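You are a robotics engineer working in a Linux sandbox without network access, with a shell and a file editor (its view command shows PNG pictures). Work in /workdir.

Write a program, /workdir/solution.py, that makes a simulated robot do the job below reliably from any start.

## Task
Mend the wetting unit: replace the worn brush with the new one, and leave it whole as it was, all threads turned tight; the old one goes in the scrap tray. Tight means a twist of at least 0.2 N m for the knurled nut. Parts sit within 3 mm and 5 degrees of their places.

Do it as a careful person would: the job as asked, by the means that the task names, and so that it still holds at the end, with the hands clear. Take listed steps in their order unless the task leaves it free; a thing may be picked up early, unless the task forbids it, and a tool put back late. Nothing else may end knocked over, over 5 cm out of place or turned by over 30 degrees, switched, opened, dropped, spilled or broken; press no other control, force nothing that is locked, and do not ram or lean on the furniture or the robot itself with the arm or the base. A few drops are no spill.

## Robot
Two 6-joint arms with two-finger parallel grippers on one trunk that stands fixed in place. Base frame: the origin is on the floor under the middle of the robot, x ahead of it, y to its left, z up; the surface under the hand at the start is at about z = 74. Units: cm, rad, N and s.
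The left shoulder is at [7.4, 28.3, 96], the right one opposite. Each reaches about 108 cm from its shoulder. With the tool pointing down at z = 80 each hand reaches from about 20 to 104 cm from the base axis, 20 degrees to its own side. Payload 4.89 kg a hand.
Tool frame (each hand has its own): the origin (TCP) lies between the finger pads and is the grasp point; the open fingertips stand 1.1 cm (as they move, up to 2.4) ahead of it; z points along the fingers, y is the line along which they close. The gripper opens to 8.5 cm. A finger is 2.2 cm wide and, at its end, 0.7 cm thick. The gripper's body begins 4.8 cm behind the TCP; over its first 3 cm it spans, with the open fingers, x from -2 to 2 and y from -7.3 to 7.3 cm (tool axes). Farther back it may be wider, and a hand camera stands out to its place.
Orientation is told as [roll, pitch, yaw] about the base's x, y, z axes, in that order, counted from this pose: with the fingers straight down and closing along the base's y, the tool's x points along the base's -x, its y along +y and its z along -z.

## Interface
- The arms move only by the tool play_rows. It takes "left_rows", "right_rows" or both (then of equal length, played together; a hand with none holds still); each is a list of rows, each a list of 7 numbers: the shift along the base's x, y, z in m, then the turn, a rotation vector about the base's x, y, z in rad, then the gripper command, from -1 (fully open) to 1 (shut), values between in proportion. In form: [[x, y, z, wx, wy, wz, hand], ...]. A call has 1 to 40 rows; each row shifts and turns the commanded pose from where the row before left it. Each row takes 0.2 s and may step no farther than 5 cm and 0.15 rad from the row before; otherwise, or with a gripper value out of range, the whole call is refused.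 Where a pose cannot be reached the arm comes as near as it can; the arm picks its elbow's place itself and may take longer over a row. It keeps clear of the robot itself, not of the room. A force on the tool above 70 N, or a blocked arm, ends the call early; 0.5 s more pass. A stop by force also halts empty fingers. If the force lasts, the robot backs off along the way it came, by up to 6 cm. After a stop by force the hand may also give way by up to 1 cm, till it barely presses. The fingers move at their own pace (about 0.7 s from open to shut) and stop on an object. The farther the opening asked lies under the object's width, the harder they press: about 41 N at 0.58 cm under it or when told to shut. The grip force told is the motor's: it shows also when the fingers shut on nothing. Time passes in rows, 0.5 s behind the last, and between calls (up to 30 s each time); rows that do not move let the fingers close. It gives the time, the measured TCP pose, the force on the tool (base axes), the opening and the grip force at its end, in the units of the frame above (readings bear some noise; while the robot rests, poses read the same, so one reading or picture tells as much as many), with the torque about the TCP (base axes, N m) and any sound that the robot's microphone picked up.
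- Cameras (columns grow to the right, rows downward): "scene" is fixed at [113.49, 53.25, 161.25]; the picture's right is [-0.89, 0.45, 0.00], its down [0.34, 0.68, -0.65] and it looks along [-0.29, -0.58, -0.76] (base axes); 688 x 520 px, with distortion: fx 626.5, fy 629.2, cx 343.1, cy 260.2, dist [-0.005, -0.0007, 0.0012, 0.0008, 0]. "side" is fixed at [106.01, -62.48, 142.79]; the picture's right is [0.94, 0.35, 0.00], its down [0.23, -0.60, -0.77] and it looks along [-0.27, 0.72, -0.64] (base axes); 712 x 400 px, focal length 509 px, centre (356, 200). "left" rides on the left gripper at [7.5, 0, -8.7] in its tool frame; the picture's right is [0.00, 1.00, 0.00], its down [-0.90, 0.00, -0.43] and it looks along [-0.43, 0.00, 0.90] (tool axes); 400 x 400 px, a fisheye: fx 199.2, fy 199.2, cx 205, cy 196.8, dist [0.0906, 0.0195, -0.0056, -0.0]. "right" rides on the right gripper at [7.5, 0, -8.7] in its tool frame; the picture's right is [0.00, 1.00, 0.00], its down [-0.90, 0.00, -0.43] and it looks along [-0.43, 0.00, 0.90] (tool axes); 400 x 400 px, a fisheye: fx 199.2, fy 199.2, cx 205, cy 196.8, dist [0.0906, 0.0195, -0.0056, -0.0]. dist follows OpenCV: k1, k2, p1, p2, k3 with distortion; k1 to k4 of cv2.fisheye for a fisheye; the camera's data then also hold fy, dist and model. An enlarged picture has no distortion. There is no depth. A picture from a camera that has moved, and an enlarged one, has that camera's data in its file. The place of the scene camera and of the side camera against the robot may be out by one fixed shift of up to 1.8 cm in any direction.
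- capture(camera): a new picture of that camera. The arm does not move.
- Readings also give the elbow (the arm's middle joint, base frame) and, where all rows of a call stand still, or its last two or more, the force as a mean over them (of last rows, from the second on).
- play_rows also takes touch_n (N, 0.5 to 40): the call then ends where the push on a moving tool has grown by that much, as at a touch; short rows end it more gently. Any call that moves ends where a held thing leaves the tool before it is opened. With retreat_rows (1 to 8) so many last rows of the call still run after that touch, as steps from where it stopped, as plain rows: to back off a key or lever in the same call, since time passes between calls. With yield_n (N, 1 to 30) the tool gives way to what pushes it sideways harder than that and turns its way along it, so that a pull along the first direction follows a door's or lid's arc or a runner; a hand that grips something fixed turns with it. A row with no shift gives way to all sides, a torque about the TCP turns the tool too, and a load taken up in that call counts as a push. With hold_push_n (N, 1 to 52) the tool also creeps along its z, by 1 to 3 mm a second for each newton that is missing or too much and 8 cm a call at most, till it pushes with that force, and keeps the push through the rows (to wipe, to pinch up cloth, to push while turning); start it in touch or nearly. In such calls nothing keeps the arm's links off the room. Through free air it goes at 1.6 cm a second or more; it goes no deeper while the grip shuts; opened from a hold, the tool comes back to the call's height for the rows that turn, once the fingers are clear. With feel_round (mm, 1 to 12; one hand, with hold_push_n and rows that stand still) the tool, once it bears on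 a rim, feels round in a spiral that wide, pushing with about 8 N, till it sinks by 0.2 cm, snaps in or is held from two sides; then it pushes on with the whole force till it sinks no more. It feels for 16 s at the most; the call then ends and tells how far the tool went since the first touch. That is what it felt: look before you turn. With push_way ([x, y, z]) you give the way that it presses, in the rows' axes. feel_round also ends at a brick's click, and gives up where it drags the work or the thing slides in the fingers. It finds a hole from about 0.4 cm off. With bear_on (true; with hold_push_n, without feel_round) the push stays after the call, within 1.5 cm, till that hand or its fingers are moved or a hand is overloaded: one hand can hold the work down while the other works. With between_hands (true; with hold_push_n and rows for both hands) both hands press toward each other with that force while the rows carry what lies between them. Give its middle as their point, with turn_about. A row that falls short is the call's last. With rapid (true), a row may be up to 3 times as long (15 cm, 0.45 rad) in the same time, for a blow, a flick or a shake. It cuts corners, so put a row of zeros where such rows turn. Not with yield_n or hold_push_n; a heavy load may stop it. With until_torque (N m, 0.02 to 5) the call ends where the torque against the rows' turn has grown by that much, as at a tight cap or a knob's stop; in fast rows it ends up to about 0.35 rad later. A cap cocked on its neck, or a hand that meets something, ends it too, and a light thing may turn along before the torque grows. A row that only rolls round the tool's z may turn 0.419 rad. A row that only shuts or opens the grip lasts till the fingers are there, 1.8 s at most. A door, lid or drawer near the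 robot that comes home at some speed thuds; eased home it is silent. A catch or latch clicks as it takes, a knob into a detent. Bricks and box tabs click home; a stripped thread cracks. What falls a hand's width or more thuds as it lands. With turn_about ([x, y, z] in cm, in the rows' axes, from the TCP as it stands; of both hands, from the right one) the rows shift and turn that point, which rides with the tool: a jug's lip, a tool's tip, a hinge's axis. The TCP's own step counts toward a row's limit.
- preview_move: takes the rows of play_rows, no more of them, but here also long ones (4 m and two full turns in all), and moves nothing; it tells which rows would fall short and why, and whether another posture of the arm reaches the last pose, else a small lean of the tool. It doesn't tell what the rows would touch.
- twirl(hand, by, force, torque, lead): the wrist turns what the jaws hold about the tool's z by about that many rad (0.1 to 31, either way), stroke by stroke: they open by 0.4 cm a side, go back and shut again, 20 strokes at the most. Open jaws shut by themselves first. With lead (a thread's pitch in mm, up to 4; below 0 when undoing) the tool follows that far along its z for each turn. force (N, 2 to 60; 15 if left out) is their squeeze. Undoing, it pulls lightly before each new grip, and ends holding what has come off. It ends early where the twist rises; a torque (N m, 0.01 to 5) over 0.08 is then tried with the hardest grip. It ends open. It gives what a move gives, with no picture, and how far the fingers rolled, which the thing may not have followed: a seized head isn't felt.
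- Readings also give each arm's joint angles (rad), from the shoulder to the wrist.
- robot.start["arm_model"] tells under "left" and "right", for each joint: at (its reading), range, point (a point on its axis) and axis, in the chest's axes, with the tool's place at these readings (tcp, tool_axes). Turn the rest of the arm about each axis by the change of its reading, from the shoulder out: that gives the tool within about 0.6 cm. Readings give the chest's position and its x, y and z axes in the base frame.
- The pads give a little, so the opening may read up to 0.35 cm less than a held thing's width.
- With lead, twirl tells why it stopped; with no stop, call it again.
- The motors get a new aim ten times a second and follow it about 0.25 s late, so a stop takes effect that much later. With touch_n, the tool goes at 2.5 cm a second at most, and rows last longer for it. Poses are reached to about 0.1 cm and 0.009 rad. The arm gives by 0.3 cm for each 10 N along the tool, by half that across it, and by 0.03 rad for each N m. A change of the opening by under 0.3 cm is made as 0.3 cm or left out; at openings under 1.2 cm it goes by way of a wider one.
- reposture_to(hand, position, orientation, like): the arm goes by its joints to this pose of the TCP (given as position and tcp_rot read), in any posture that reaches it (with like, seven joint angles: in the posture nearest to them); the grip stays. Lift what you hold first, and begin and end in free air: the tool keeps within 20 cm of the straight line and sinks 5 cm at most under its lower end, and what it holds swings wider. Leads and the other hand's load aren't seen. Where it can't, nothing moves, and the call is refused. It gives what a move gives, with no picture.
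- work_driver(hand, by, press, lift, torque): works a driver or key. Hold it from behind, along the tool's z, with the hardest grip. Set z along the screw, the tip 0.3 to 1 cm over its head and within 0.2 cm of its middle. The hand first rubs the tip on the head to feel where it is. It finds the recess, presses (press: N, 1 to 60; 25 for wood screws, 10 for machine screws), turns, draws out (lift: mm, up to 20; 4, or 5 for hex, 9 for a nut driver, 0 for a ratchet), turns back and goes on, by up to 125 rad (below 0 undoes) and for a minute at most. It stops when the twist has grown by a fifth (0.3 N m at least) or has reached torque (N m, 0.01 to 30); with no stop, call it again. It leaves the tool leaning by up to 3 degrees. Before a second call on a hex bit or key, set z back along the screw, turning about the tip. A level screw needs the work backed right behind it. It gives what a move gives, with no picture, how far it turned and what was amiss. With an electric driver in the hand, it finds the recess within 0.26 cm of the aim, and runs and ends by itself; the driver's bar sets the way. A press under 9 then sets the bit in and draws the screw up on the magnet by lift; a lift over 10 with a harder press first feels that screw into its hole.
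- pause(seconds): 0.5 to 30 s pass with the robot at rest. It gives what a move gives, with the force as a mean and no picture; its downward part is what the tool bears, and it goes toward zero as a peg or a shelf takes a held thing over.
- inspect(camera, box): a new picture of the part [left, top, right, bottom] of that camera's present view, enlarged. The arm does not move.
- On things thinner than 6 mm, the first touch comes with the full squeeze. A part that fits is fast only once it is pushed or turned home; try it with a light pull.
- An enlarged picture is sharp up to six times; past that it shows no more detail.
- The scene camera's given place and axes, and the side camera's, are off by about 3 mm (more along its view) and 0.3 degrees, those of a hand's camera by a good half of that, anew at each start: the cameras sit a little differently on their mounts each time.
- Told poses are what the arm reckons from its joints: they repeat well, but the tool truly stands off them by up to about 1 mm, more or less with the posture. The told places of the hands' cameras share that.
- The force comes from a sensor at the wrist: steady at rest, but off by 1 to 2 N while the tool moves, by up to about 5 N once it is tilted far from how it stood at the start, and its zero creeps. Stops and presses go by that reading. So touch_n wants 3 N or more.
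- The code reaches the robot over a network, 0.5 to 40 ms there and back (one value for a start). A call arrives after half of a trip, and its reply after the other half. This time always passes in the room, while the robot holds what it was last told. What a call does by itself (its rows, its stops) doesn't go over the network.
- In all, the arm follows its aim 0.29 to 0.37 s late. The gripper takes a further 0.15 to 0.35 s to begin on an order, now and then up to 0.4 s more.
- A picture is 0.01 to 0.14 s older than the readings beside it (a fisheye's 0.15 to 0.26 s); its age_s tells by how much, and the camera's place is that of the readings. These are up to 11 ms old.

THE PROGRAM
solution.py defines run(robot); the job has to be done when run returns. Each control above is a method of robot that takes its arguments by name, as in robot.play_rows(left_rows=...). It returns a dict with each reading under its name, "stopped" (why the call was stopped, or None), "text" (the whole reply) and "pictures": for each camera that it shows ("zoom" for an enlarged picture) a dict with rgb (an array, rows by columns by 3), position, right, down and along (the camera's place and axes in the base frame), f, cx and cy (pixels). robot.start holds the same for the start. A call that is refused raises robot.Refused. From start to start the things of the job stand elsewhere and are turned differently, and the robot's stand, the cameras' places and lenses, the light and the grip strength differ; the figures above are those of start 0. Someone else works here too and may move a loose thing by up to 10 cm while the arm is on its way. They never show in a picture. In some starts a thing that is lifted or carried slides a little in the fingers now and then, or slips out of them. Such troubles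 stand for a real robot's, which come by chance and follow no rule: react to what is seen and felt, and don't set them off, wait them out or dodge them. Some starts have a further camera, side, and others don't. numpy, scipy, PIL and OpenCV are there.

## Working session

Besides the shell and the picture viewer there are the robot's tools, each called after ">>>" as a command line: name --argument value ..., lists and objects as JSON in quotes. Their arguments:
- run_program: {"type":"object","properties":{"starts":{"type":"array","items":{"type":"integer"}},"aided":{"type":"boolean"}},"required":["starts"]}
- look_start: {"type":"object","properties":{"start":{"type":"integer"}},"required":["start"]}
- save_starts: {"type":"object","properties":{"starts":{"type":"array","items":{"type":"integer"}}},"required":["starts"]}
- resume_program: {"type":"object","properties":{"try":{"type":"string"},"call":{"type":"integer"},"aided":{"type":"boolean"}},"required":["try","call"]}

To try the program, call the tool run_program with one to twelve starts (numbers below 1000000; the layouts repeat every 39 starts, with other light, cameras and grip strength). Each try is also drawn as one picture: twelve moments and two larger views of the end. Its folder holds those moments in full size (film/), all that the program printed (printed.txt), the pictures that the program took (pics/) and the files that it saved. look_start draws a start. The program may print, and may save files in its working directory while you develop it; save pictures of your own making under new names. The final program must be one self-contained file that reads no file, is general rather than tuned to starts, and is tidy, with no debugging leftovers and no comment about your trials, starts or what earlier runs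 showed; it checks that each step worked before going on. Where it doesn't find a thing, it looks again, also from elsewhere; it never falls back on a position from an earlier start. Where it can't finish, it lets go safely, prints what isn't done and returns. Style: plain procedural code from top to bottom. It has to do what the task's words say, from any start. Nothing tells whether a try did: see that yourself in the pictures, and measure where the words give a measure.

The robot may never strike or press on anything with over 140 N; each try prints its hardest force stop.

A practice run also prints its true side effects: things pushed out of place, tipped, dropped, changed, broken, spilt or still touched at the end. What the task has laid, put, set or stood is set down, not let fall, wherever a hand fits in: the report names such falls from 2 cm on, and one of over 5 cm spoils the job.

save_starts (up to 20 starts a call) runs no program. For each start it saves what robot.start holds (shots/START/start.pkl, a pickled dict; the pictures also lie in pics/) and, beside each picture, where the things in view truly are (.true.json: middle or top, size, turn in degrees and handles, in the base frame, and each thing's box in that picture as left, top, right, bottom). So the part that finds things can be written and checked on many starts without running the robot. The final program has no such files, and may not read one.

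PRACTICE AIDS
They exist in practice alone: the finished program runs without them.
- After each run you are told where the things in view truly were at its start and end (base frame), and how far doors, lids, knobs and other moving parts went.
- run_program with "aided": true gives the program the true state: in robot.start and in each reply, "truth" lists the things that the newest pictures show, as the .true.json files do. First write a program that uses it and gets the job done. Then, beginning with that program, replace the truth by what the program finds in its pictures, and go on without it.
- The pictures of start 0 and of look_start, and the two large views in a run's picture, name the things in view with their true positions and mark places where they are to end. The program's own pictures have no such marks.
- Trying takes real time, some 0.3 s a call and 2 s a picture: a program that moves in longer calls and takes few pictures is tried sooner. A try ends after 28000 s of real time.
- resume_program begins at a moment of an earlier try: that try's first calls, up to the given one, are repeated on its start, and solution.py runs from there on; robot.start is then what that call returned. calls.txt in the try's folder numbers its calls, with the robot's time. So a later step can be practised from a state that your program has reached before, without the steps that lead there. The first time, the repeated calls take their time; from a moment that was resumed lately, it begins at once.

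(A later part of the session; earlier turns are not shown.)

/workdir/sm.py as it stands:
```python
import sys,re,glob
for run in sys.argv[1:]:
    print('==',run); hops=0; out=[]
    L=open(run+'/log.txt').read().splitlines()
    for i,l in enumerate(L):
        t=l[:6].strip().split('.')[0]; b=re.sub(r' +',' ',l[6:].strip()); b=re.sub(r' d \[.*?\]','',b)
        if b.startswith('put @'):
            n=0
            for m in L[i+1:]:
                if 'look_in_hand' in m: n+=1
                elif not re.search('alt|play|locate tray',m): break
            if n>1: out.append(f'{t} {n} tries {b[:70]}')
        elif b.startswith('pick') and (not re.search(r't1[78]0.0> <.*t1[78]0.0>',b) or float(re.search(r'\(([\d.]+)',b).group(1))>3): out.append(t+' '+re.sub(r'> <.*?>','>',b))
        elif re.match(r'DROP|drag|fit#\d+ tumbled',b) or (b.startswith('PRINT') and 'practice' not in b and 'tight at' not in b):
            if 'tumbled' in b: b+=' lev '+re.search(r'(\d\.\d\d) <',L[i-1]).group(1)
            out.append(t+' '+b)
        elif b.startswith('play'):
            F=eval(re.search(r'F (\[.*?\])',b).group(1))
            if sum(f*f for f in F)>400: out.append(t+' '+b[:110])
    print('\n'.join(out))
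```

```bash
cd /workdir && cat dev/p5_job.py; cat dev/debug.py
```

```text
# ---------------------------------------------------------------------------- carrying
# A grasp is a cost, the tool's pose on the part before the grip and after it, and the width gripped.

def grasps_of(width, depth, yaws, offsets, extra=0.0, at=np.eye(4)):
    """Ways to grip a part squarely across this width."""
    poses = [(extra + 2 * abs(offset) ** 0.5 + 6 * less,
              at @ turn(z=yaw) @ turn(y=pitch) @ shift(offset, 0, tip_ahead(width) - depth + less) @ DOWN)
             for yaw in yaws for offset in offsets for pitch in np.radians(np.arange(-180, 180, 10))
             for less in (0, 0.3, 0.6, 0.9) if less < depth + 0.45]
    return [(cost, pose, pose, width) for cost, pose in poses]


def tipping_grasps():
    """Ways to grip a far brush with the hand leant over its side; the pads tip it square as they shut."""
    grasps, boxes = [], hand_solid(4.0)
    for yaw, pitch, lean in itertools.product((0, np.pi), np.radians(range(-50, 51, 10)), (-0.28, -0.14, 0.14, 0.28)):
        held = turn(z=yaw) @ turn(y=pitch) @ shift(z=2.1) @ DOWN
        before = turn(x=lean) @ held
        grasps.append((5 + 15 * abs(lean), shift(z=0.2 - FOOT['brush'] - lowest(boxes, before)) @ before, held, 3.0))
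    return grasps


GRASPS = {'nut': [*grasps_of(2.72, 0.74, np.arange(24) * np.pi / 12, (0, -0.3, 0.3, -0.6, 0.6)),
                  *grasps_of(1.7, 0.9, (0, np.pi), (0, -0.4, 0.4), 8, shift(z=-0.3) @ turn(x=np.pi / 2))],
          'plate': [grasp for x in (0, -3.5, 3.5, -5.5, 5.5)
                    for grasp in grasps_of(4.8, 0.29, (0, np.pi), [0], x * x / 3, shift(x))],
          'brush': [*(grasp for x in (0, -2.4, 2.4) for grasp in grasps_of(3.0, 0.47, (0, np.pi), [0], abs(x), shift(x))),
                    *grasps_of(7.8, 0.4, (-np.pi / 2, np.pi / 2), (0, -0.4, 0.4), 10),
                    *grasps_of(1.4, 0.9, (0, np.pi), [0], 25, shift(z=2.6))]}
# The ways a part can lie on the table, from the one that is wanted to the one farthest from it.
RESTS = {'nut': [shift(z=1.15), shift(z=1.36) @ turn(y=np.pi / 2), shift(z=0.55) @ turn(y=np.pi)],
         'plate': [shift(z=0.5)],
         'brush': [shift(z=0.9), shift(z=1.5) @ turn(x=np.pi / 2), shift(z=1.5) @ turn(x=-np.pi / 2)]}
# Where to try next when a part doesn't go into its seat.
HOPS = [shift(radius * np.cos(a), radius * np.sin(a)) for radius, count in ((0, 1), (0.1, 7), (0.2, 13))
        for a in np.arange(count) * 6 * np.pi / count]


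def way_in(hand, pose, width, around):
    """Whether the hand can come in along its axis to grip or let go at this pose."""
    return all(room(hand, pose @ shift(z=-back), width + 1.0, around, False) > 0.12 + 0.1 * back
               for back in np.linspace(0, STAND_OFF, 4))


def best_carry(name, goals, near, fitter=None):
    """The easiest (hand, grasp, goal) that takes a part to one of the goals, or None.

    A part that goes into a seat is fitted by the given hand, held upright.
    """
    around = surroundings(name)
    holder = loaded_hand()
    if holder:
        held = np.linalg.inv(hands[holder]['hold'])
        options = [(0.0, holder, (0.0, held, held, hands[holder]['width']))]
    else:
        grasps = GRASPS[KIND[name]] + (tipping_grasps() if KIND[name] == 'brush' and not on_unit(name) else [])
        starts = places[name] @ np.array([grasp[1] for grasp in grasps])
        costs = RANDOM.uniform(0, link['doubt'], len(grasps)) + [grasp[0] for grasp in grasps]
        costs += 14 * np.arccos(np.clip(-starts[:, 2, 2], -1, 1))
        options = [option for hand in hands for option in
                   zip(costs + strain(hand, starts) + apart(hands[hand]['aim'], places[name]) / 25,
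                       itertools.repeat(hand), grasps)]
    distances = np.linalg.norm(goals[:, :2, 3] - near[:2, 3], axis=1) + 20 * goals[:, 2, 3]
    best, least = None, np.inf
    for cost, hand, grasp in sorted(options, key=lambda option: option[0]):
        if cost >= least or not len(goals):
            break
        start, ends, width = places[name] @ grasp[1], goals @ grasp[2], grasp[3]
        if fitter not in (None, hand) or not (holder or way_in(hand, start, width, around)):
            continue
        leans = np.arccos(np.clip(-ends[:, 2, 2], -1, 1))
        turns = np.arccos(np.clip(ends[:, :3, 0] @ start[:3, 0], -1, 1))
        totals = cost + distances - distances.min() + strain(hand, ends) + 5 * leans + 2 * turns
        totals[leans > (0.2 if fitter else 1.1)] = np.inf
        order = np.argsort(totals)
        for i in (*order[:40], *order[40:600:7]):
            if totals[i] < least and way_in(hand, ends[i], width, around):
                best, least = (hand, grasp, goals[i]), totals[i]
    return best


def free_spots(name, rest, hand, clearance):
    """Poses on the table round the unit that keep a part clear of all else, within this hand's easy reach."""
    points = surroundings(name).data
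    x, y, z = places['unit'][:3, 3]
    spots = np.array([shift(x + dx, y + dy, z) for dx in np.arange(-20, 20.1, 2.5) for dy in np.arange(-35, 35.1, 2.5)])
    spots = spots[strain(hand, spots @ shift(z=3) @ DOWN) < 6]
    spots = np.concatenate([spots @ turn(z=yaw) @ rest for yaw in np.arange(12) * np.pi / 6])
    spots = spots[np.abs(spots[:, 0, 2]) < 0.6]
    outline = spots[:, :2, :3] @ filled(SOLID[KIND[name]], 2.5).T + spots[:, :2, 3:]
    distances = cKDTree(points[:, :2]).query(outline.transpose(0, 2, 1), distance_upper_bound=clearance)[0]
    return spots[np.isinf(distances.min(1))]


def carry_to_table(name, hand, near, clearance):
    """The easiest carry to a free spot where this hand can take the part up again, upright if that can be."""
    near = shift(*RANDOM.normal(0, link['doubt'], 2)) @ near
    for rest in RESTS[KIND[name]]:
        carry = best_carry(name, free_spots(name, rest, hand, clearance), near)
        if carry:
            return carry
    return None


def rise_to_clear(hand, pose):
    """How far above this pose the load is clear of everything."""
    around = surroundings()
    return next((rise for rise in np.arange(1.25, 7.0, 0.25)
                 if room(hand, shift(z=rise) @ pose, hands[hand]['width'], around) > 0.9), 4.0)


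def check_grip(hand, name, width):
    if abs(link[hand + '_grip_width'] - width) > 0.3:
        lost.add(name)
        raise Trouble(f'the fingers did not get the {name}')


def stand_before(hand, name, grasp, opening):
    """Brings the open hand to just before a part and sees whether that is still there."""
    travel(hand, places[name] @ grasp @ shift(z=-STAND_OFF), opening)
    if locate(hand, name) > 0.9:
        raise Trouble(f'the {name} has been moved')


def move_in(hand, name, pose):
    """Brings the open fingers from just before a part to either side of it."""
    slide(hand, pose @ shift(z=0.5 - STAND_OFF))
    if feel(hand, trimmed(hand), pose[:3, 2] * (STAND_OFF - 0.5), 0.45, 6):
        lost.add(name)
        raise Trouble(f'the fingers met something on their way to the {name}')


def pick(hand, name, grasp):
    _, before, held, width = grasp
    stand_before(hand, name, before, width + 1.0)
    move_in(hand, name, places[name] @ before)
    grip(hand, 0.0)
    check_grip(hand, name, width)
    hold = np.linalg.inv(held)
    places[name] = shift(z=0.43 * width * tilt_of(before @ hold)) @ places[name]
    hold[0, 3], _, hold[2, 3] = (np.linalg.inv(tool(hand)) @ places[name])[:3, 3]
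    hands[hand].update(load=name, hold=hold, width=link[hand + '_grip_width'])
    start = hands[hand]['aim']
    if feel(hand, start, UP * rise_to_clear(hand, start), 0.3, 12):
        slide(hand, start, 0.3)
        let_go(hand)
        lost.add(name)
        raise Trouble(f'the {name} is caught')


def let_go(hand):
    """Opens the fingers a little and draws them back."""
    hands[hand]['load'] = None
    grip(hand, link[hand + '_grip_width'] + 1.0)
    slide(hand, hands[hand]['aim'] @ shift(z=-STAND_OFF), 1.5)


def put(hand, name, goal, hops):
    """Sets the load down by touch. Where it stops too high, it tries again a little to the side."""
    state = hands[hand]
    end = goal @ np.linalg.inv(state['hold'])
    rise = rise_to_clear(hand, end)
    extra = max(table_z() + 4.0 - lowest(SOLID[KIND[name]], goal) - rise, 0)
    travel(hand, shift(z=rise + extra) @ end)
    if apart(goal, places['tray']) < 5 and locate(hand, 'tray', 0.4) > 0.5:
        raise Trouble('the tray has been moved')
    if extra and feel(hand, state['aim'], -UP * extra, 0.45, 6):
        slide(hand, shift(z=rise + extra) @ end)
        raise Trouble(f'something lies in the way of the {name}')
    for hop in hops:
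        look_in_hand(hand)
        slide(hand, shift(z=rise - 0.4) @ hop @ goal @ np.linalg.inv(state['hold']))
        start = trimmed(hand)
        if feel(hand, start, -UP * (rise + 0.4), 0.1, 3.5) and places[name][2, 3] < goal[2, 3] + 0.25:
            let_go(hand)
            fallen.discard(name)
            flat = level(*goal[:2, 3], lowest(SOLID[KIND[name]], goal) + FOOT[KIND[name]], yaw_of(goal))
            places[name] = flat if tilt_of(goal) < 0.7 else goal
            locate(hand, name)
            return
        slide(hand, shift(z=0.4) @ start, 0.5)
    raise Trouble(f'the {name} does not go down into its place')


def open_way(name, around):
    """The shortest free shift that takes a part to where the fingers fit round it, or None."""
    hand, start, boxes = nearest_hand(places[name]), places[name], SOLID[KIND[name]]
    grasps = [(start @ pose, width) for cost, pose, _, width in GRASPS[KIND[name]]
              if cost < 12 and start[2] @ pose[:, 2] < -0.98]
    least = min(gap(boxes, shift(z=0.4) @ start, around), 0) - 0.1
    for length, a in itertools.product((2, 3.5, 5), yaw_of(places['unit']) + RANDOM.permutation(24) * np.pi / 12):
        way = length * np.array([np.cos(a), np.sin(a), 0])
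        if (all(gap(boxes, shift(*way * part + 0.4 * UP) @ start, around) > least for part in np.linspace(0, 1, 8))
                and any(way_in(hand, shift(*0.7 * way) @ pose, width, around) for pose, width in grasps)):
            return way
    return None


def drag(name):
    """Draws a part that no grip can get at into the open, with the shut fingertips on top of it."""
    hand, around = nearest_hand(places[name]), surroundings(name)
    way = open_way(name, around)
    if way is None:
        return
    points = carried(places[name], CLOUD[KIND[name]])
    top = points[np.linalg.norm(points[:, :2] - places[name][:2, 3], axis=1) < 1.0, 2].max()
    presses = [level(*places[name][:2, 3], top + tip_ahead(0), yaw_of(places['unit']) + yaw) @ DOWN
               for yaw in np.arange(12) * np.pi / 6]
    spare = [min(room(hand, shift(*way * part) @ press, 0, around) for part in (0, 0.5, 1)) for press in presses]
    if max(spare) > 0:
        travel(hand, shift(z=3) @ presses[np.argmax(spare)], 0.0)
        if feel(hand, trimmed(hand), -3.6 * UP, 0.1, 4):
            slide(hand, shift(z=-0.2) @ hands[hand]['aim'])
            feel(hand, hands[hand]['aim'], way, 0.2, 15)
        slide(hand, shift(z=STAND_OFF) @ hands[hand]['aim'])


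def carry_out(name, carry, hops):
    if carry is None:
        if name not in loads():
            lost.add(name)
            drag(name)
        raise Trouble(f'no hand can carry the {name} from where it lies')
    hand, grasp, goal = carry
    if not hands[hand]['load']:
        pick(hand, name, grasp)
    put(hand, name, goal, hops)


def bring(name, goals, fitted):
    """Takes a part to one of the goals; by way of the table if it needs another hand, another grip or righting."""
    hand = fitters[name] if fitted else nearest_hand(goals[0])
    for _ in range(4):
        carry = best_carry(name, np.array(goals), goals[0], hand if fitted else None)
        if carry:
            return carry_out(name, carry, HOPS if fitted else HOPS[:2])
        carry_out(name, carry_to_table(name, hand, (places[name] + goals[0]) / 2, 4.5), HOPS[:2])
    raise Trouble(f'the {name} cannot be brought to its place')


# ---------------------------------------------------------------------------- the nuts
# A stroke is half a turn that begins and ends with the fingers on either side of the bristles' line.

NUT_GRASP = shift(z=1.65) @ DOWN


def go_back(hand, angle, start):
    """Lets go of a nut, rolls back above the bristles and comes down round it again."""
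    aim = hands[hand]['aim']
    over = shift(z=1.8) @ aim
    play(hand, [aim, over, over, *rolled(over, angle), shift(z=1.0) @ start, start], 3.5)


def unscrew(name):
    """Undoes a nut till it follows a light pull, and lifts it off its stud."""
    hand, grasp = fitters[name], turn(z=np.pi) @ NUT_GRASP
    places[name] = level(*places[name][:3, 3], yaw_of(places['unit']))
    stand_before(hand, name, grasp, 3.6)
    if threads[name]:
        seats[name] = places[name]
    move_in(hand, name, places[name] @ grasp)
    threads[name] = False
    start = hands[hand]['aim']
    for _ in range(30):
        weight = link[hand + '_ft_force'][2]
        rise = min(PITCH / 2, seats[name][2, 3] + THREAD - places[name][2, 3])
        stroke = rolled(start, np.pi)
        pulled = shift(z=rise + 0.22) @ stroke[-1]
        play(hand, [start, *stroke, pulled], 0.0)
        check_grip(hand, name, 2.7)
        start, places[name] = shift(z=rise) @ start, shift(z=rise) @ places[name]
        if link[hand + '_ft_force'][2] > weight - 3 and not feel(hand, pulled, UP * 0.4, 0.07, 5):
            del threads[name]
            hands[hand].update(load=name, hold=np.linalg.inv(NUT_GRASP), width=link[hand + '_grip_width'])
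            return slide(hand, shift(z=1.5) @ pulled, 0.4)
        go_back(hand, -np.pi, start)
    raise Trouble(f'the {name} does not come off its thread')


def tighten(hand, zero):
    """Turns the gripped nut on in small steps. Gives the twist that two readings have borne out."""
    twists = [0.0, 0.0]
    while sorted(twists)[-2] < TWIST and len(twists) < (18 if max(twists) > 0.1 else 6):
        play(hand, [hands[hand]['aim'] @ turn(z=0.05)] * 2)
        twists.append(link[hand + '_moment'][2] - zero)
    return sorted(twists)[-2]


def screw_on(name):
    """Runs a nut down its stud, turns it tight by the measured twist and checks that it sits on the plate."""
    hand, left = fitters[name], THREAD
    places[name] = shift(z=left) @ seats[name]
    travel(hand, places[name] @ NUT_GRASP @ shift(z=-STAND_OFF), 3.6)
    move_in(hand, name, places[name] @ NUT_GRASP)
    threads[name] = False
    start = hands[hand]['aim']
    for _ in range(30):
        zero = link[hand + '_moment'][2]
        pressed = shift(z=-0.14) @ start
        stiff = play(hand, [start, pressed, *rolled(pressed, -np.pi, 0.085 if left < 0.1 else 0.4)], 0.0,
                     until_torque=0.15)
        check_grip(hand, name, 2.7)
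        twist = tighten(hand, zero) if stiff or link[hand + '_moment'][2] - zero > 0.15 else 0.0
        if twist >= TWIST_ENOUGH:
            break
        sink = min(PITCH / 2, left)
        start, left = shift(z=-sink) @ start, left - sink
        go_back(hand, wrapped(yaw_of(start) - yaw_of(hands[hand]['aim']) - 2) + 2, start)
    grip(hand, 3.2)
    slide(hand, shift(z=STAND_OFF) @ hands[hand]['aim'], 1.5)
    places[name] = seats[name]
    locate(hand, name, rise=0.25)
    if twist < TWIST_ENOUGH or not seated(name):
        raise Trouble(f'the {name} is not tight on the plate')
    threads[name] = True
    print(f'The {name} is tight at {twist:.2f} N m.')


# ---------------------------------------------------------------------------- the job

def seated(name, lift=0.0):
    """Whether a part is in its seat, or that much above it."""
    off = np.linalg.inv(seats[name]) @ places[name]
    straight = KIND[name] == 'nut' or abs(wrapped(yaw_of(off), np.pi)) < 0.06
    return name not in lost | fallen and apart(off, shift(z=lift)) < 0.25 and tilt_of(off) < 0.06 and straight


def in_tray(pose, margin):
    """Whether a brush at this pose lies inside the tray's walls by this margin."""
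    points = carried(np.linalg.inv(places['tray']) @ pose, CLOUD['brush'])
    return (np.abs(points[:, :2]) < (6.2 - margin, 4.7 - margin)).all() and points[:, 2].min() < -0.6


def scrapped():
    return not lost & {'tray', 'worn brush'} and in_tray(places['worn brush'], -0.3)


def in_the_way(name):
    """Whether a part lies on or in the unit anywhere but in its place."""
    return on_unit(name) and name not in threads and not seated(name, THREAD if name in NUTS else 0.0)


def put_aside(name, must=True):
    """Takes a loose part off the unit and sets it on the table. Tells whether it is off."""
    if on_unit(name):
        keep_track()
        carry = carry_to_table(name, fitters[name], places[name], 3.0)
        if carry or must:
            carry_out(name, carry, HOPS[:2])
    return not on_unit(name)


def set_load_down():
    hand = loaded_hand()
    if hand:
        name = hands[hand]['load']
        carry_out(name, carry_to_table(name, hand, places[name], 3.0), HOPS[:2])


def open_unit():
    for name in NUTS:
        if name in threads:
            unscrew(name)
        put_aside(name, must=False)
    put_aside('plate')
    for name in NUTS:
        put_aside(name)


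def scrap_worn_brush():
    """Sets the worn brush on the tray's floor: flat, or on an edge if the hand has to lean to get there."""
    keep_track()
    leans = [turn(x, y) for x in (0, -0.35, 0.35) for y in (0, -0.3, 0.3)] + [turn(np.pi / 2), turn(-np.pi / 2)]
    rests = [shift(z=TRAY_FLOOR - FOOT['tray'] - lowest(SOLID['brush'], lean)) @ lean for lean in leans]
    goals = [places['tray'] @ level(x, y, 0, yaw) @ rest for x in (0, -1, 1, -2, 2) for y in (0, -1, 1, -2, 2)
             for yaw in np.arange(24) * np.pi / 12 for rest in rests]
    bring('worn brush', [goal for goal in goals if in_tray(goal, 0.6)], False)


def mend():
    """Does whatever is still to be done, in order."""
    if 'tray' not in places.keys() | lost:
        survey()
    for name in sorted(lost):
        find(name)
    if link['doubt'] or 'worn brush' not in loads():
        set_load_down()
    if not (scrapped() and seated('new brush')) or any(in_the_way(name) and not put_aside(name, must=False) for name in NUTS):
        open_unit()
    if not scrapped():
        scrap_worn_brush()
    if not seated('new brush'):
        keep_track()
        bring('new brush', [seats['new brush'] @ turn(z=yaw) for yaw in (0, np.pi)], True)
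    if not (scrapped() and seated('new brush')):
        raise Trouble('a brush is not in its place')
    if not seated('plate'):
        bring('plate', [seats['plate']], True)
    if not seated('plate'):
        raise Trouble('the plate is not in its place')
    for name in NUTS:
        if threads.get(name) is False:
            unscrew(name)
        if name not in threads:
            if not seated(name, THREAD):
                bring(name, [seats[name] @ level(0, 0, THREAD, yaw) for yaw in np.arange(12) * np.pi / 6], True)
            screw_on(name)
    hand = nearest_hand(places['tray'])
    stand_over(hand, places['tray'][:3, 3], 16)
    for name in ('tray', 'worn brush'):
        locate(hand, name, 0.35)
    if undone():
        raise Trouble('the last look shows something out of place')


def undone():
    """The steps that are not known to be done."""
    if not {'tray', 'new brush'} <= places.keys():
        return ['finding the unit, the tray and the new brush']
    checks = {'the worn brush in the tray': scrapped(), 'the new brush in its seat': seated('new brush'),
              'the plate in its place': seated('plate'),
              **{f'{name} tight': threads.get(name) and seated(name) for name in NUTS}}
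    return [step for step, done in checks.items() if not done]


def free_hand(hand):
    """After trouble: lowers whatever the fingers pinch till it touches, lets go and draws back."""
    state = hands[hand]
    if state['load'] or state['aim'][2, 3] > table_z() + 14:
        return
    if state['opening'] == 0 and link[hand + '_grip_width'] > 0.4:
        feel(hand, state['aim'], UP * (table_z() + 2.3 - state['aim'][2, 3]), 0.15, 3.5)
        grip(hand, link[hand + '_grip_width'] + 1.0)
    slide(hand, state['aim'] @ shift(z=-np.clip(table_z() + 11.5 - state['aim'][2, 3], 0, 8)), 1.0)


def run(robot):
    for state in (link, cameras, hands, places, seats, fitters, threads, lost, fallen):
        state.clear()
    link.update(robot.start, robot=robot, doubt=0.0)
    for hand in SIDE:
        base = link['chest position'] + np.array(link['arm_model'][hand]['point'][0]) @ link['chest axes']
        hands[hand] = {'base': base, 'aim': tool(hand), 'opening': WIDE, 'load': None}
        slide(hand, shift(z=(home(hand) - tool(hand))[2, 3]) @ tool(hand), 4.0)
        slide(hand, home(hand), 4.0)
    for camera in sorted(robot.start['pictures'], key=lambda camera: camera in hands):
        set_up_camera(camera)

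    troubles = []
    while len(troubles) < 25 and all(troubles.count(trouble) < 5 for trouble in troubles):
        try:
            for hand in hands:
                free_hand(hand)
            mend()
            break
        except (Trouble, robot.Refused) as trouble:
            print('Trouble:', trouble)
            link['doubt'] = 4.0 * troubles.count(str(trouble))
            troubles.append(str(trouble))

    for hand in hands:
        try:
            hands[hand]['load'] = None
            free_hand(hand)
            travel(hand, home(hand))
        except (Trouble, robot.Refused) as trouble:
            print('Trouble:', trouble)
    print('Not done: ' + ', '.join(undone()) if undone() else 'The wetting unit is mended.')


# ================= DEBUG
import time as _time, traceback as _tb
_log = open('log.txt', 'w'); _n = [0]; _depth = [0]; _T = {}
def log(*a):
    print(f"{link.get('time', 0):6.1f}", '  ' * _depth[0], *a, file=_log, flush=True)
def fmt(x):
    if isinstance(x, np.ndarray) and x.shape == (4, 4):
        return f'<{x[0,3]:.2f} {x[1,3]:.2f} {x[2,3]:.2f} y{np.degrees(yaw_of(x)):.1f} t{np.degrees(tilt_of(x)):.1f}>'
    if isinstance(x, np.ndarray): return str(x.round(2)) if x.size < 7 else f'[{len(x)}]'
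    if isinstance(x, (list,)): return f'[{len(x)}]'
    if isinstance(x, tuple): return '(' + ' '.join(map(fmt, x)) + ')'
    if isinstance(x, dict): return '{pic}' if 'rgb' in x else str({k: fmt(v) for k, v in x.items()})
    if isinstance(x, (float, np.floating)): return f'{x:.2f}'
    return str(x)
_TN = {'nut 1': 'knurled nut', 'nut 2': 'knurled nut', 'plate': 'clamp plate', 'tray': 'scrap tray', 'both nuts': 'clamp plate'}
def true_of(name, pose):
    c = [t for t in link.get('truth', []) if t['name'] == _TN.get(name, name) and 'centre' in t]
    if not c: return ''
    t = min(c, key=lambda t: np.linalg.norm(np.array(t['centre']) - pose[:3, 3]))
    return f"TRUE {t['centre']} y{t['yaw']} t{t.get('tilt')}"
def trace(fname):
    f = globals()[fname]
    def g(*a, **k):
        if fname in ('pick', 'screw_on', 'find', 'put_aside', 'unscrew', 'bring', 'put'): save_state()
        log(fname, f'@{_calls[0]}', *map(fmt, a)); _depth[0] += 1; t = _time.process_time()
        try:
            r = f(*a, **k)
        finally:
            _depth[0] -= 1
        t = _time.process_time() - t
        if r is not None or t > 3: log(' ->', fmt(r), f'cpu {t:.1f}' if t > 1 else '')
        return r
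    globals()[fname] = g
for _f in ('survey drag find spot_from_afar spot_from_near best_carry pick put bring unscrew screw_on put_aside open_unit mend').split(): trace(_f)
_refine = refine
def refine(name, pictures, pose, spread, *a, **k):
    r, s = _refine(name, pictures, pose, spread, *a, **k)
    _n[0] += 1
    who = _tb.extract_stack()[-2].name
    if who == 'look_in_hand' and spread[2] > 0:
        _T['alt'] = _T.get('alt', '') + f' {s:.2f}' + fmt((r - pose)[:3, 3]) + f't{np.degrees(tilt_of(r)):.1f}'
        if spread[4] > .1: log('   alt', _T.pop('alt'))
        return r, s
    if who != 'best_pose': note(who, name, pictures, pose, spread, a, k, r, s)
    return r, s
_best_pose = best_pose
def best_pose(name, pictures, spot, tumbled):
    r, s = _best_pose(name, pictures, spot, tumbled)
    note('tumbled' if tumbled else 'level', name, pictures, shift(*spot), None, (), {}, r, s)
    return r, s
def note(who, name, pictures, pose, spread, a, k, r, s):
    log(f'fit#{_n[0]}', who, name, f'{s:.2f}', fmt(r), 'd', fmt((r - pose)[:3, 3]), true_of(name, r))
    _pk.dump((who, name, [{k_: v for k_, v in p.items() if k_ in ('rgb','position','right','down','along','f','cx','cy','white','share')} for p in pictures], pose, spread, a, k, r, s, link.get('truth'), dict(places), set(lost), {h: tool(h) for h in hands}), open(f'fit{_n[0]:03d}.pkl', 'wb'))
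    ims = [overlay(name, p, r, f'{_n[0]} {s:.2f}') for p in pictures]
    cv2.imwrite(f'fit{_n[0]:03d}.jpg', np.hstack([cv2.resize(i, (int(i.shape[1] * 500 / i.shape[0]), 500), interpolation=cv2.INTER_AREA) for i in ims])[..., ::-1])
_play = play
def play(hand, poses, opening=None, **limit):
    try:
        return _play(hand, poses, opening, **limit)
    except Trouble as e:
        log('TROUBLE in play', e); raise
    finally:
        F, M = link[hand + '_ft_force'], link[hand + '_moment']
        if link['stopped'] or np.linalg.norm(F) > 12 or abs(M[2]) > .1 or 'short' in link['text']:
            log('play', [s.name for s in _tb.extract_stack()[-4:-1] if s.name not in ('slide', 'g')][-1], hand, fmt(tool(hand) @ DOWN), 'F', F, 'M', M, 'w', link[hand + '_grip_width'], (link['stopped'] or '').split('):')[-1][:25], 'SHORT' if 'short' in link['text'] else '')
_print = print
def print(*a, **k):
    if 'file' not in k: log('PRINT', *a); a = (f"{link.get('time', 0):.0f}", *a)
    _print(*a, **k)
_set_up = set_up_camera
def set_up_camera(c):
    _set_up(c); log(c, 'white', cameras[c]['white'], 'at', fmt(cameras[c]['position']))

import pickle as _pk, base64 as _b64
_calls = [0]
class _Counted:
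    def __init__(self, robot): self._r = robot; self.start = robot.start; self.Refused = robot.Refused
    def __getattr__(self, k):
        f = getattr(self._r, k)
        def g(**kw):
            _calls[0] += 1
            return f(**kw)
        return g
def save_state():
    cams = {c: {**v, 'rgb': v['rgb'].shape} for c, v in cameras.items()}
    _pk.dump((cams, hands, places, seats, fitters, threads, lost, {k: v for k, v in link.items() if k.startswith(('left', 'right'))}), open(f'state{_calls[0]:04d}.pkl', 'wb'))
def load_state(robot, blob, n):
    for d, v in zip((cameras, hands, places, seats, fitters, threads, lost, link), _pk.loads(_b64.b64decode(blob))): d.update(v)
    for v in cameras.values(): v['rgb'] = np.zeros(v['rgb'], np.uint8)
    link.update(robot.start, robot=_Counted(robot), doubt=0.0); _calls[0] = n
_run = run
def run(robot): _run(_Counted(robot))
```

>>> run_program --starts '[14,18,1,6]' --aided true

```text
start 14: the program ran to its end; ended at 942 s after 415 calls; force stops 0; side effects: none; picture: runs/017_start14/film.png
truly, at the start (base frame, cm): new brush middle [96.0, 1.9, 76.3], turned -111.0 degrees; clamp plate middle [79.0, 0.0, 77.5], turned 90.0 degrees; knurled nut middle [79.0, -5.8, 78.9], turned 90.0 degrees; knurled nut middle [79.0, 5.8, 78.9], turned 90.0 degrees; worn brush middle [79.0, 0.0, 77.5], turned 90.0 degrees; scrap tray top [93.4, 16.8, 74.4], turned 107.0 degrees; leaflet middle [48.7, -5.3, 87.3], turned 73.0 degrees
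truly, at the end (base frame, cm): new brush middle [79.1, 0.1, 77.5], turned -90.0 degrees; clamp plate middle [79.0, 0.1, 77.5], turned 90.0 degrees; knurled nut middle [79.0, -5.8, 78.9], turned -123.0 degrees; knurled nut middle [66.5, 20.2, 74.8], turned 86.0 degrees; worn brush middle [91.9, 16.5, 75.7], turned -74.0 degrees; scrap tray top [93.4, 16.8, 74.4], turned 107.0 degrees
142 Trouble: practice drop 1 nut 1
273 Trouble: practice drop 2 nut 2
344 Trouble: practice drop 3 worn brush
379 Trouble: the worn brush is not where it should be
486 Trouble: practice drop 4 new brush
553 Trouble: practice drop 5 plate
808 The nut 1 is tight at 0.39 N m.
869 Trouble: the nut 2 does not go down into its place
884 Trouble: the nut 2 does not go down into its place
898 Trouble: the nut 2 does not go down into its place
914 Trouble: the nut 2 does not go down into its place
930 Trouble: the nut 2 does not go down into its place
942 Not done: nut 2 tight

start 18: the program ran to its end; ended at 1162 s after 478 calls; force stops 0; side effects: none; picture: runs/017_start18/film.png
truly, at the start (base frame, cm): new brush middle [88.4, -38.9, 76.3], turned 106.0 degrees; clamp plate middle [79.0, -15.0, 77.5], turned 90.0 degrees; knurled nut middle [79.0, -20.8, 78.9], turned 90.0 degrees; knurled nut middle [79.0, -9.2, 78.9], turned 90.0 degrees; worn brush middle [79.0, -15.0, 77.5], turned 90.0 degrees; scrap tray top [79.3, 13.2, 74.4], turned 70.0 degrees; leaflet middle [47.9, -11.6, 87.3], turned 83.0 degrees; scrap tray middle [79.3, 13.2, 75.5], turned 70.0 degrees
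truly, at the end (base frame, cm): new brush middle [79.0, -15.0, 77.5], turned 91.0 degrees; clamp plate middle [79.0, -15.0, 77.5], turned 90.0 degrees; knurled nut middle [79.0, -20.8, 78.9], turned -108.0 degrees; knurled nut middle [79.0, -9.2, 78.9], turned 14.0 degrees; worn brush middle [79.3, 13.5, 76.7], turned 55.0 degrees; scrap tray top [79.3, 13.2, 74.4], turned 70.0 degrees; leaflet middle [47.9, -11.6, 87.3], turned 83.0 degrees
140 Trouble: practice drop 1 nut 1
272 Trouble: practice drop 2 nut 2
370 Trouble: practice drop 3 new brush
580 Trouble: the new brush does not go down into its place
632 Trouble: practice drop 4 plate
824 The nut 1 is tight at 0.37 N m.
924 Trouble: the fingers did not get the nut 2
1150 The nut 2 is tight at 0.42 N m.
1162 The wetting unit is mended.

start 1: the program ran to its end; ended at 897 s after 367 calls; force stops 0; side effects: none; picture: runs/017_start1/film.png
truly, at the start (base frame, cm): new brush middle [92.0, -34.1, 76.3], turned -102.0 degrees; clamp plate middle [89.0, -15.0, 77.5], turned 90.0 degrees; knurled nut middle [89.0, -20.8, 78.9], turned 90.0 degrees; knurled nut middle [89.0, -9.2, 78.9], turned 90.0 degrees; worn brush middle [89.0, -15.0, 77.5], turned 90.0 degrees; scrap tray top [104.0, 2.1, 74.4], turned 95.0 degrees; leaflet middle [66.6, -20.3, 87.3], turned 101.0 degrees
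truly, at the end (base frame, cm): new brush middle [92.0, -34.1, 76.3], turned -102.0 degrees; clamp plate middle [88.9, -15.0, 77.5], turned 90.0 degrees; knurled nut middle [84.7, -27.8, 74.8], turned 21.0 degrees; knurled nut middle [81.6, -2.4, 74.8], turned -86.0 degrees; worn brush middle [88.9, -14.9, 77.5], turned 90.0 degrees; scrap tray top [104.0, 2.1, 74.4], turned 95.0 degrees; leaflet middle [66.6, -20.3, 87.3], turned 101.0 degrees
140 Trouble: practice drop 1 nut 1
292 Trouble: the fingers did not get the plate
332 Trouble: the worn brush is not where it should be
432 Trouble: no hand can carry the worn brush from where it lies
492 Trouble: no hand can carry the worn brush from where it lies
569 Trouble: no hand can carry the worn brush from where it lies
627 Trouble: no hand can carry the worn brush from where it lies
703 Trouble: the worn brush is not where it should be
816 Trouble: the worn brush is not where it should be
852 Trouble: the worn brush is not where it should be
890 Trouble: the worn brush is not where it should be
897 Not done: the worn brush in the tray, the new brush in its seat, the plate in its place, nut 1 tight, nut 2 tight

start 6: the program ran to its end; ended at 839 s after 378 calls; force stops 1, the hardest at 70 N; side effects: none; picture: runs/017_start6/film.png
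truly, at the start (base frame, cm): new brush middle [74.1, -26.8, 76.3], turned 100.0 degrees; clamp plate middle [79.0, -10.0, 77.5], turned 90.0 degrees; knurled nut middle [79.0, -15.8, 78.9], turned 90.0 degrees; knurled nut middle [79.0, -4.2, 78.9], turned 90.0 degrees; worn brush middle [79.0, -10.0, 77.5], turned 90.0 degrees; scrap tray top [77.7, 8.0, 74.4], turned 90.0 degrees; leaflet middle [56.0, 0.2, 87.3], turned 96.0 degrees; scrap tray middle [77.7, 8.0, 75.5], turned 90.0 degrees
truly, at the end (base frame, cm): new brush middle [87.4, -47.8, 75.3], turned -30.0 degrees; clamp plate middle [91.4, -22.5, 74.5], turned 90.0 degrees; knurled nut middle [81.4, -25.0, 74.8], turned -92.0 degrees; knurled nut middle [89.0, -9.9, 74.8], turned -89.0 degrees; worn brush middle [77.7, 8.0, 76.7], turned 89.0 degrees; scrap tray top [77.7, 8.0, 74.4], turned 90.0 degrees
286 Trouble: the plate slipped from the fingers
353 Trouble: the tray has been moved
384 Trouble: practice drop 1 new brush
466 Trouble: stopped in row 11 (right hand): the arm was blocked (forearm on something outside); the commanded pose is now the measured one
476 Trouble: stopped in row 12 (right hand): the arm was blocked (forearm on something outside); the commanded pose is now the measured one
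485 Trouble: stopped in row 12 (right hand): the arm was blocked (forearm on something outside); the commanded pose is now the measured one
495 Trouble: stopped in row 15 (right hand): the arm was blocked (forearm on something outside); the commanded pose is now the measured one
505 Trouble: stopped in row 15 (right hand): the arm was blocked (forearm on something outside); the commanded pose is now the measured one
541 Trouble: practice drop 2 new brush
627 Trouble: the new brush slipped from the fingers
684 Trouble: the new brush slipped from the fingers
741 Trouble: stopped in row 4 (right hand): the force on the tool passed its limit at 70 N (the readings are from after the stop); the commanded pose is now the measured one
761 Trouble: the new brush does not go down into its place
776 Trouble: the new brush does not go down into its place
792 Trouble: the new brush does not go down into its place
809 Trouble: the new brush does not go down into its place
826 Trouble: the new brush does not go down into its place
839 Not done: the new brush in its seat, the plate in its place, nut 1 tight, nut 2 tight
```

```bash
cd /workdir; python3 sm.py runs/017_start14 runs/017_start18 | cut -c1-170
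```

```text
== runs/017_start14
140 DROP nut 1 <79.04 -13.21 80.58 y89.8 t0.1>
158 fit#18 tumbled nut 1 0.85 <79.00 -15.06 74.92 y-89.1 t0.4> TRUE [79.0, -15.1, 74.8] y-94.0 t0 lev 0.71
272 DROP nut 2 <78.97 7.67 82.05 y90.2 t0.0>
290 fit#25 tumbled nut 2 0.73 <79.08 12.64 74.75 y5.6 t174.5> TRUE [79.1, 12.7, 74.8] y82.0 t180 lev 0.61
341 DROP worn brush <79.04 -0.00 83.91 y89.3 t0.1>
364 fit#38 tumbled worn brush 0.61 <81.75 -2.77 76.06 y90.3 t73.1> TRUE [83.2, -2.8, 76.9] y90.0 t67 lev 0.35
364 pick @155 left worn brush (13.60 <-0.00 1.55 0.27 y90.0 t100.0> 7.80)
378 PRINT Trouble: the worn brush is not where it should be
400 fit#45 tumbled worn brush 0.61 <81.77 -2.76 76.02 y90.3 t73.3> TRUE [83.2, -2.8, 76.9] y90.0 t67 lev 0.35
400 pick @169 left worn brush (13.60 <-0.00 1.55 0.27 y90.0 t100.0> 7.80)
442 pick @186 left new brush (10.00 <-0.00 -0.33 0.91 y-90.0 t160.0> 7.80)
485 DROP new brush <76.90 16.52 78.09 y-140.0 t0.3>
504 fit#65 tumbled new brush 0.72 <76.71 16.14 74.96 y52.2 t4.9> TRUE [76.8, 16.1, 76.3] y-128.0 t0 lev 0.69
504 pick @218 left new brush (6.00 <-2.40 0.00 2.50 y180.0 t180.0> 3.00)
551 DROP plate <70.15 -11.07 79.22 y116.4 t0.3>
573 fit#78 tumbled plate 0.79 <71.17 -9.89 74.23 y114.4 t0.4> TRUE [71.2, -9.9, 74.5] y114.0 t0 lev 0.60
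573 pick @250 left plate (5.88 <-3.50 0.00 2.15 y180.0 t180.0> 4.80)
595 3 tries put @257 left plate <79.00 -0.03 77.49 y90.0 t0.0> [21]
651 6 tries put @279 right nut 1 <78.99 -5.75 79.76 y90.0 t0.0> [21]
808 pick @353 left nut 2 (3.60 <-0.00 -0.00 -2.25 y90.0 t0.0> 2.72)
854 2 tries put @360 left nut 2 <74.00 14.97 74.54 y30.0 t180.0> [2]
869 PRINT Trouble: the nut 2 does not go down into its place
869 2 tries put @370 left nut 2 <74.00 14.97 74.54 y30.0 t180.0> [2]
883 PRINT Trouble: the nut 2 does not go down into its place
883 2 tries put @380 left nut 2 <74.00 14.97 74.54 y30.0 t180.0> [2]
898 PRINT Trouble: the nut 2 does not go down into its place
898 2 tries put @390 left nut 2 <81.50 17.47 74.54 y30.0 t180.0> [2]
913 PRINT Trouble: the nut 2 does not go down into its place
913 2 tries put @400 left nut 2 <66.50 19.97 74.54 y30.0 t180.0> [2]
929 PRINT Trouble: the nut 2 does not go down into its place
942 PRINT Not done: nut 2 tight
== runs/017_start18
139 DROP nut 1 <79.03 -28.02 80.73 y89.8 t0.2>
157 fit#18 tumbled nut 1 0.86 <79.08 -28.90 75.04 y106.5 t1.0> TRUE [79.0, -29.0, 74.8] y-83.0 t0 lev 0.77
270 DROP nut 2 <79.01 -7.32 82.09 y90.0 t0.3>
292 fit#25 tumbled nut 2 0.67 <78.70 1.35 74.77 y87.8 t170.3> TRUE [78.7, 1.3, 74.8] y91.0 t180 lev 0.52
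368 DROP new brush <88.45 -38.89 76.16 y106.7 t0.5>
387 fit#45 tumbled new brush 0.69 <88.11 -37.98 74.89 y-77.9 t2.7> TRUE [88.1, -38.0, 76.3] y102.0 t0 lev 0.65
401 21 tries put @177 right new brush <79.05 -14.93 76.12 y90.2 t0.0> [21]
580 PRINT Trouble: the new brush does not go down into its place
631 DROP plate <66.52 -15.00 78.22 y90.0 t0.4>
649 fit#148 tumbled plate 0.91 <67.17 -14.85 74.39 y-90.9 t0.2> TRUE [67.1, -14.9, 74.5] y89.0 t0 lev 0.79
661 2 tries put @309 right plate <79.05 -14.93 77.52 y90.2 t0.0> [21]
823 pick @371 left nut 2 (4.70 <-1.53 0.00 -1.68 y0.0 t50.0> 2.72)
883 pick @386 left nut 2 (6.50 <-1.81 -0.48 1.76 y-165.0 t140.0> 2.72)
923 PRINT Trouble: the fingers did not get the nut 2
942 fit#178 tumbled nut 2 0.69 <73.18 1.59 75.12 y36.6 t89.9> TRUE [73.3, 1.4, 75.3] y-143.0 t90 lev 0.43
942 pick @400 left nut 2 (6.50 <-2.15 0.00 1.41 y-0.0 t130.0> 2.72)
986 2 tries put @406 left nut 2 <71.55 0.07 75.17 y-120.0 t0.0> [2]
1162 PRINT The wetting unit is mended.
```

```bash
cd /workdir && python3 sm.py runs/017_start1 runs/017_start6 | cut -c1-170
```

```text
== runs/017_start1
138 DROP nut 1 <88.01 -24.44 81.62 y101.8 t0.3>
156 fit#18 tumbled nut 1 0.71 <84.76 -27.79 74.80 y160.1 t171.1> TRUE [84.7, -27.8, 74.8] y21.0 t180 lev 0.59
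279 pick @117 right plate (3.60 <0.00 0.00 2.45 y180.0 t180.0> 4.80)
292 play play right <89.86 -15.13 80.59 y89.9 t1.5> F [23.5, 0.2, 5.1] M [0.1, -0.48, 0.07] w 2.82
292 PRINT Trouble: the fingers did not get the plate
317 fit#31 tumbled plate 0.40 <92.91 -35.08 83.36 y-151.0 t103.9> TRUE [88.9, -15.0, 77.5] y90.0 t0 lev 0.15
317 pick @140 left worn brush (25.00 <1.19 0.00 3.60 y180.0 t130.0> 1.40)
331 PRINT Trouble: the worn brush is not where it should be
353 fit#38 tumbled worn brush 0.33 <89.69 -15.85 78.34 y-89.8 t159.1> TRUE [89.1, -15.0, 77.5] y90.0 t0 lev 0.29
375 fit#44 tumbled worn brush 0.10 <88.64 67.46 84.18 y-110.8 t131.5> TRUE [89.1, -15.0, 77.5] y90.0 t0 lev 0.03
399 fit#50 tumbled worn brush 0.36 <88.15 -15.78 78.06 y-89.7 t154.0> TRUE [89.1, -15.0, 77.5] y90.0 t0 lev 0.30
399 drag @175 worn brush
431 PRINT Trouble: no hand can carry the worn brush from where it lies
445 fit#56 tumbled worn brush 0.36 <88.18 -15.69 78.18 y-90.0 t155.6> TRUE [89.0, -14.9, 77.5] y90.0 t0 lev 0.31
467 fit#62 tumbled worn brush 0.09 <89.56 67.49 83.55 y74.3 t122.9> TRUE [89.0, -14.9, 77.5] y90.0 t0 lev 0.03
491 fit#68 tumbled worn brush 0.35 <88.15 -15.75 78.11 y-89.4 t155.1> TRUE [89.0, -14.9, 77.5] y90.0 t0 lev 0.29
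491 drag @211 worn brush
491 PRINT Trouble: no hand can carry the worn brush from where it lies
522 fit#74 tumbled worn brush 0.35 <88.16 -14.40 78.22 y89.8 t156.5> TRUE [89.0, -14.9, 77.5] y90.0 t0 lev 0.29
544 fit#80 tumbled worn brush 0.11 <88.71 67.28 83.28 y65.0 t57.9> TRUE [89.0, -14.9, 77.5] y90.0 t0 lev 0.03
568 fit#86 tumbled worn brush 0.40 <88.12 -16.18 79.12 y-89.1 t124.0> TRUE [89.0, -14.9, 77.5] y90.0 t0 lev 0.29
568 drag @241 worn brush
568 PRINT Trouble: no hand can carry the worn brush from where it lies
595 fit#92 tumbled worn brush 0.36 <88.13 -15.71 78.09 y-89.8 t153.5> TRUE [89.0, -14.9, 77.5] y90.0 t0 lev 0.29
595 drag @250 worn brush
627 PRINT Trouble: no hand can carry the worn brush from where it lies
641 fit#98 tumbled worn brush 0.34 <89.66 -15.83 78.40 y-89.7 t160.6> TRUE [88.9, -14.9, 77.5] y90.0 t0 lev 0.28
663 fit#104 tumbled worn brush 0.10 <88.68 66.84 83.25 y-113.6 t128.1> TRUE [88.9, -14.9, 77.5] y90.0 t0 lev 0.03
686 fit#110 tumbled worn brush 0.38 <88.08 -15.46 80.06 y-89.1 t124.9> TRUE [88.9, -14.9, 77.5] y90.0 t0 lev 0.29
686 pick @286 left worn brush (2.40 <4.19 0.00 0.65 y180.0 t110.0> 3.00)
702 PRINT Trouble: the worn brush is not where it should be
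724 fit#117 tumbled worn brush 0.34 <89.66 -15.74 78.45 y-89.6 t160.6> TRUE [88.9, -14.9, 77.5] y90.0 t0 lev 0.28
746 fit#123 tumbled worn brush 0.10 <88.44 65.07 81.35 y-108.9 t129.3> TRUE [88.9, -14.9, 77.5] y90.0 t0 lev 0.03
769 fit#129 tumbled worn brush 0.34 <89.64 -14.35 78.42 y90.5 t160.4> TRUE [88.9, -14.9, 77.5] y90.0 t0 lev 0.28
800 fit#135 tumbled worn brush 0.37 <89.79 -16.01 79.14 y-94.7 t124.3> TRUE [88.9, -14.9, 77.5] y90.0 t0 lev 0.30
800 pick @333 left worn brush (2.40 <4.19 0.00 0.65 y180.0 t110.0> 3.00)
815 PRINT Trouble: the worn brush is not where it should be
836 fit#142 tumbled worn brush 0.38 <89.62 -15.38 79.57 y-96.4 t124.9> TRUE [88.9, -14.9, 77.5] y90.0 t0 lev 0.29
836 pick @347 left worn brush (2.40 <4.19 0.00 0.65 y180.0 t110.0> 3.00)
852 PRINT Trouble: the worn brush is not where it should be
873 fit#149 tumbled worn brush 0.35 <89.71 -14.45 78.01 y-89.6 t25.2> TRUE [88.9, -14.9, 77.5] y90.0 t0 lev 0.28
873 pick @361 left worn brush (5.40 <1.80 0.00 2.15 y180.0 t140.0> 3.00)
889 PRINT Trouble: the worn brush is not where it should be
897 PRINT Not done: the worn brush in the tray, the new brush in its seat, the plate in its place, nut 1 tight, nut 2 tight
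== runs/017_start6
285 PRINT Trouble: the plate slipped from the fingers
306 fit#32 tumbled plate 0.75 <79.02 -9.88 77.56 y-90.6 t0.3> TRUE [79.0, -10.0, 77.5] y90.0 t0 lev 0.27
353 PRINT Trouble: the tray has been moved
381 DROP new brush <75.73 -21.03 82.13 y-83.1 t0.4>
400 fit#53 tumbled new brush 0.76 <74.25 -22.84 75.66 y8.5 t105.6> TRUE [74.0, -21.6, 75.3] y9.0 t105 lev 0.33
400 pick @185 right new brush (10.00 <-0.00 0.96 -0.17 y-90.0 t80.0> 7.80)
432 pick @199 right new brush (13.06 <0.00 0.90 0.98 y-90.0 t120.0> 7.80)
466 PRINT Trouble: stopped in row 11 (right hand): the arm was blocked (forearm on something outside); the commanded pose is now the measured one
476 PRINT Trouble: stopped in row 12 (right hand): the arm was blocked (forearm on something outside); the commanded pose is now the measured one
485 PRINT Trouble: stopped in row 12 (right hand): the arm was blocked (forearm on something outside); the commanded pose is now the measured one
495 PRINT Trouble: stopped in row 15 (right hand): the arm was blocked (forearm on something outside); the commanded pose is now the measured one
505 PRINT Trouble: stopped in row 15 (right hand): the arm was blocked (forearm on something outside); the commanded pose is now the measured one
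539 DROP new brush <77.64 -23.68 82.09 y105.0 t0.4>
558 fit#92 tumbled new brush 0.76 <80.39 -20.37 77.30 y72.5 t110.0> TRUE [81.8, -20.7, 76.8] y-108.0 t110 lev 0.16
558 pick @258 right new brush (11.26 <-0.00 0.89 -0.56 y-90.0 t80.0> 7.80)
580 2 tries put @264 right new brush <71.47 -27.39 75.57 y0.0 t90.0> [2]
600 pick @276 right new brush (13.06 <0.00 0.72 1.12 y-90.0 t130.0> 7.80)
627 PRINT Trouble: the new brush slipped from the fingers
655 fit#109 tumbled new brush 0.70 <77.30 -23.28 75.60 y22.6 t90.6> TRUE [76.7, -22.0, 75.5] y23.0 t90 lev 0.26
655 pick @295 right new brush (13.06 <0.00 0.90 0.98 y-90.0 t120.0> 7.80)
684 PRINT Trouble: the new brush slipped from the fingers
703 fit#116 tumbled new brush 0.70 <73.74 -31.61 75.65 y1.5 t103.4> TRUE [73.8, -33.1, 75.3] y2.0 t105 lev 0.33
703 pick @311 right new brush (14.86 <-0.00 -0.70 1.46 y-90.0 t140.0> 7.80)
740 PRINT Trouble: stopped in row 4 (right hand): the force on the tool passed its limit at 70 N (the readings are from after the stop); the commanded pose is now the mea
740 2 tries put @323 right new brush <73.97 -27.39 75.57 y150.0 t90.0> [2]
760 PRINT Trouble: the new brush does not go down into its place
760 2 tries put @333 right new brush <73.97 -27.39 75.57 y150.0 t90.0> [2]
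776 PRINT Trouble: the new brush does not go down into its place
776 2 tries put @343 right new brush <78.97 -29.89 75.57 y150.0 t90.0> [2]
792 PRINT Trouble: the new brush does not go down into its place
792 2 tries put @353 right new brush <78.97 -44.89 75.57 y150.0 t90.0> [2]
808 PRINT Trouble: the new brush does not go down into its place
808 2 tries put @363 right new brush <88.97 -44.89 75.57 y150.0 t90.0> [2]
825 PRINT Trouble: the new brush does not go down into its place
838 PRINT Not done: the new brush in its seat, the plate in its place, nut 1 tight, nut 2 tight
```

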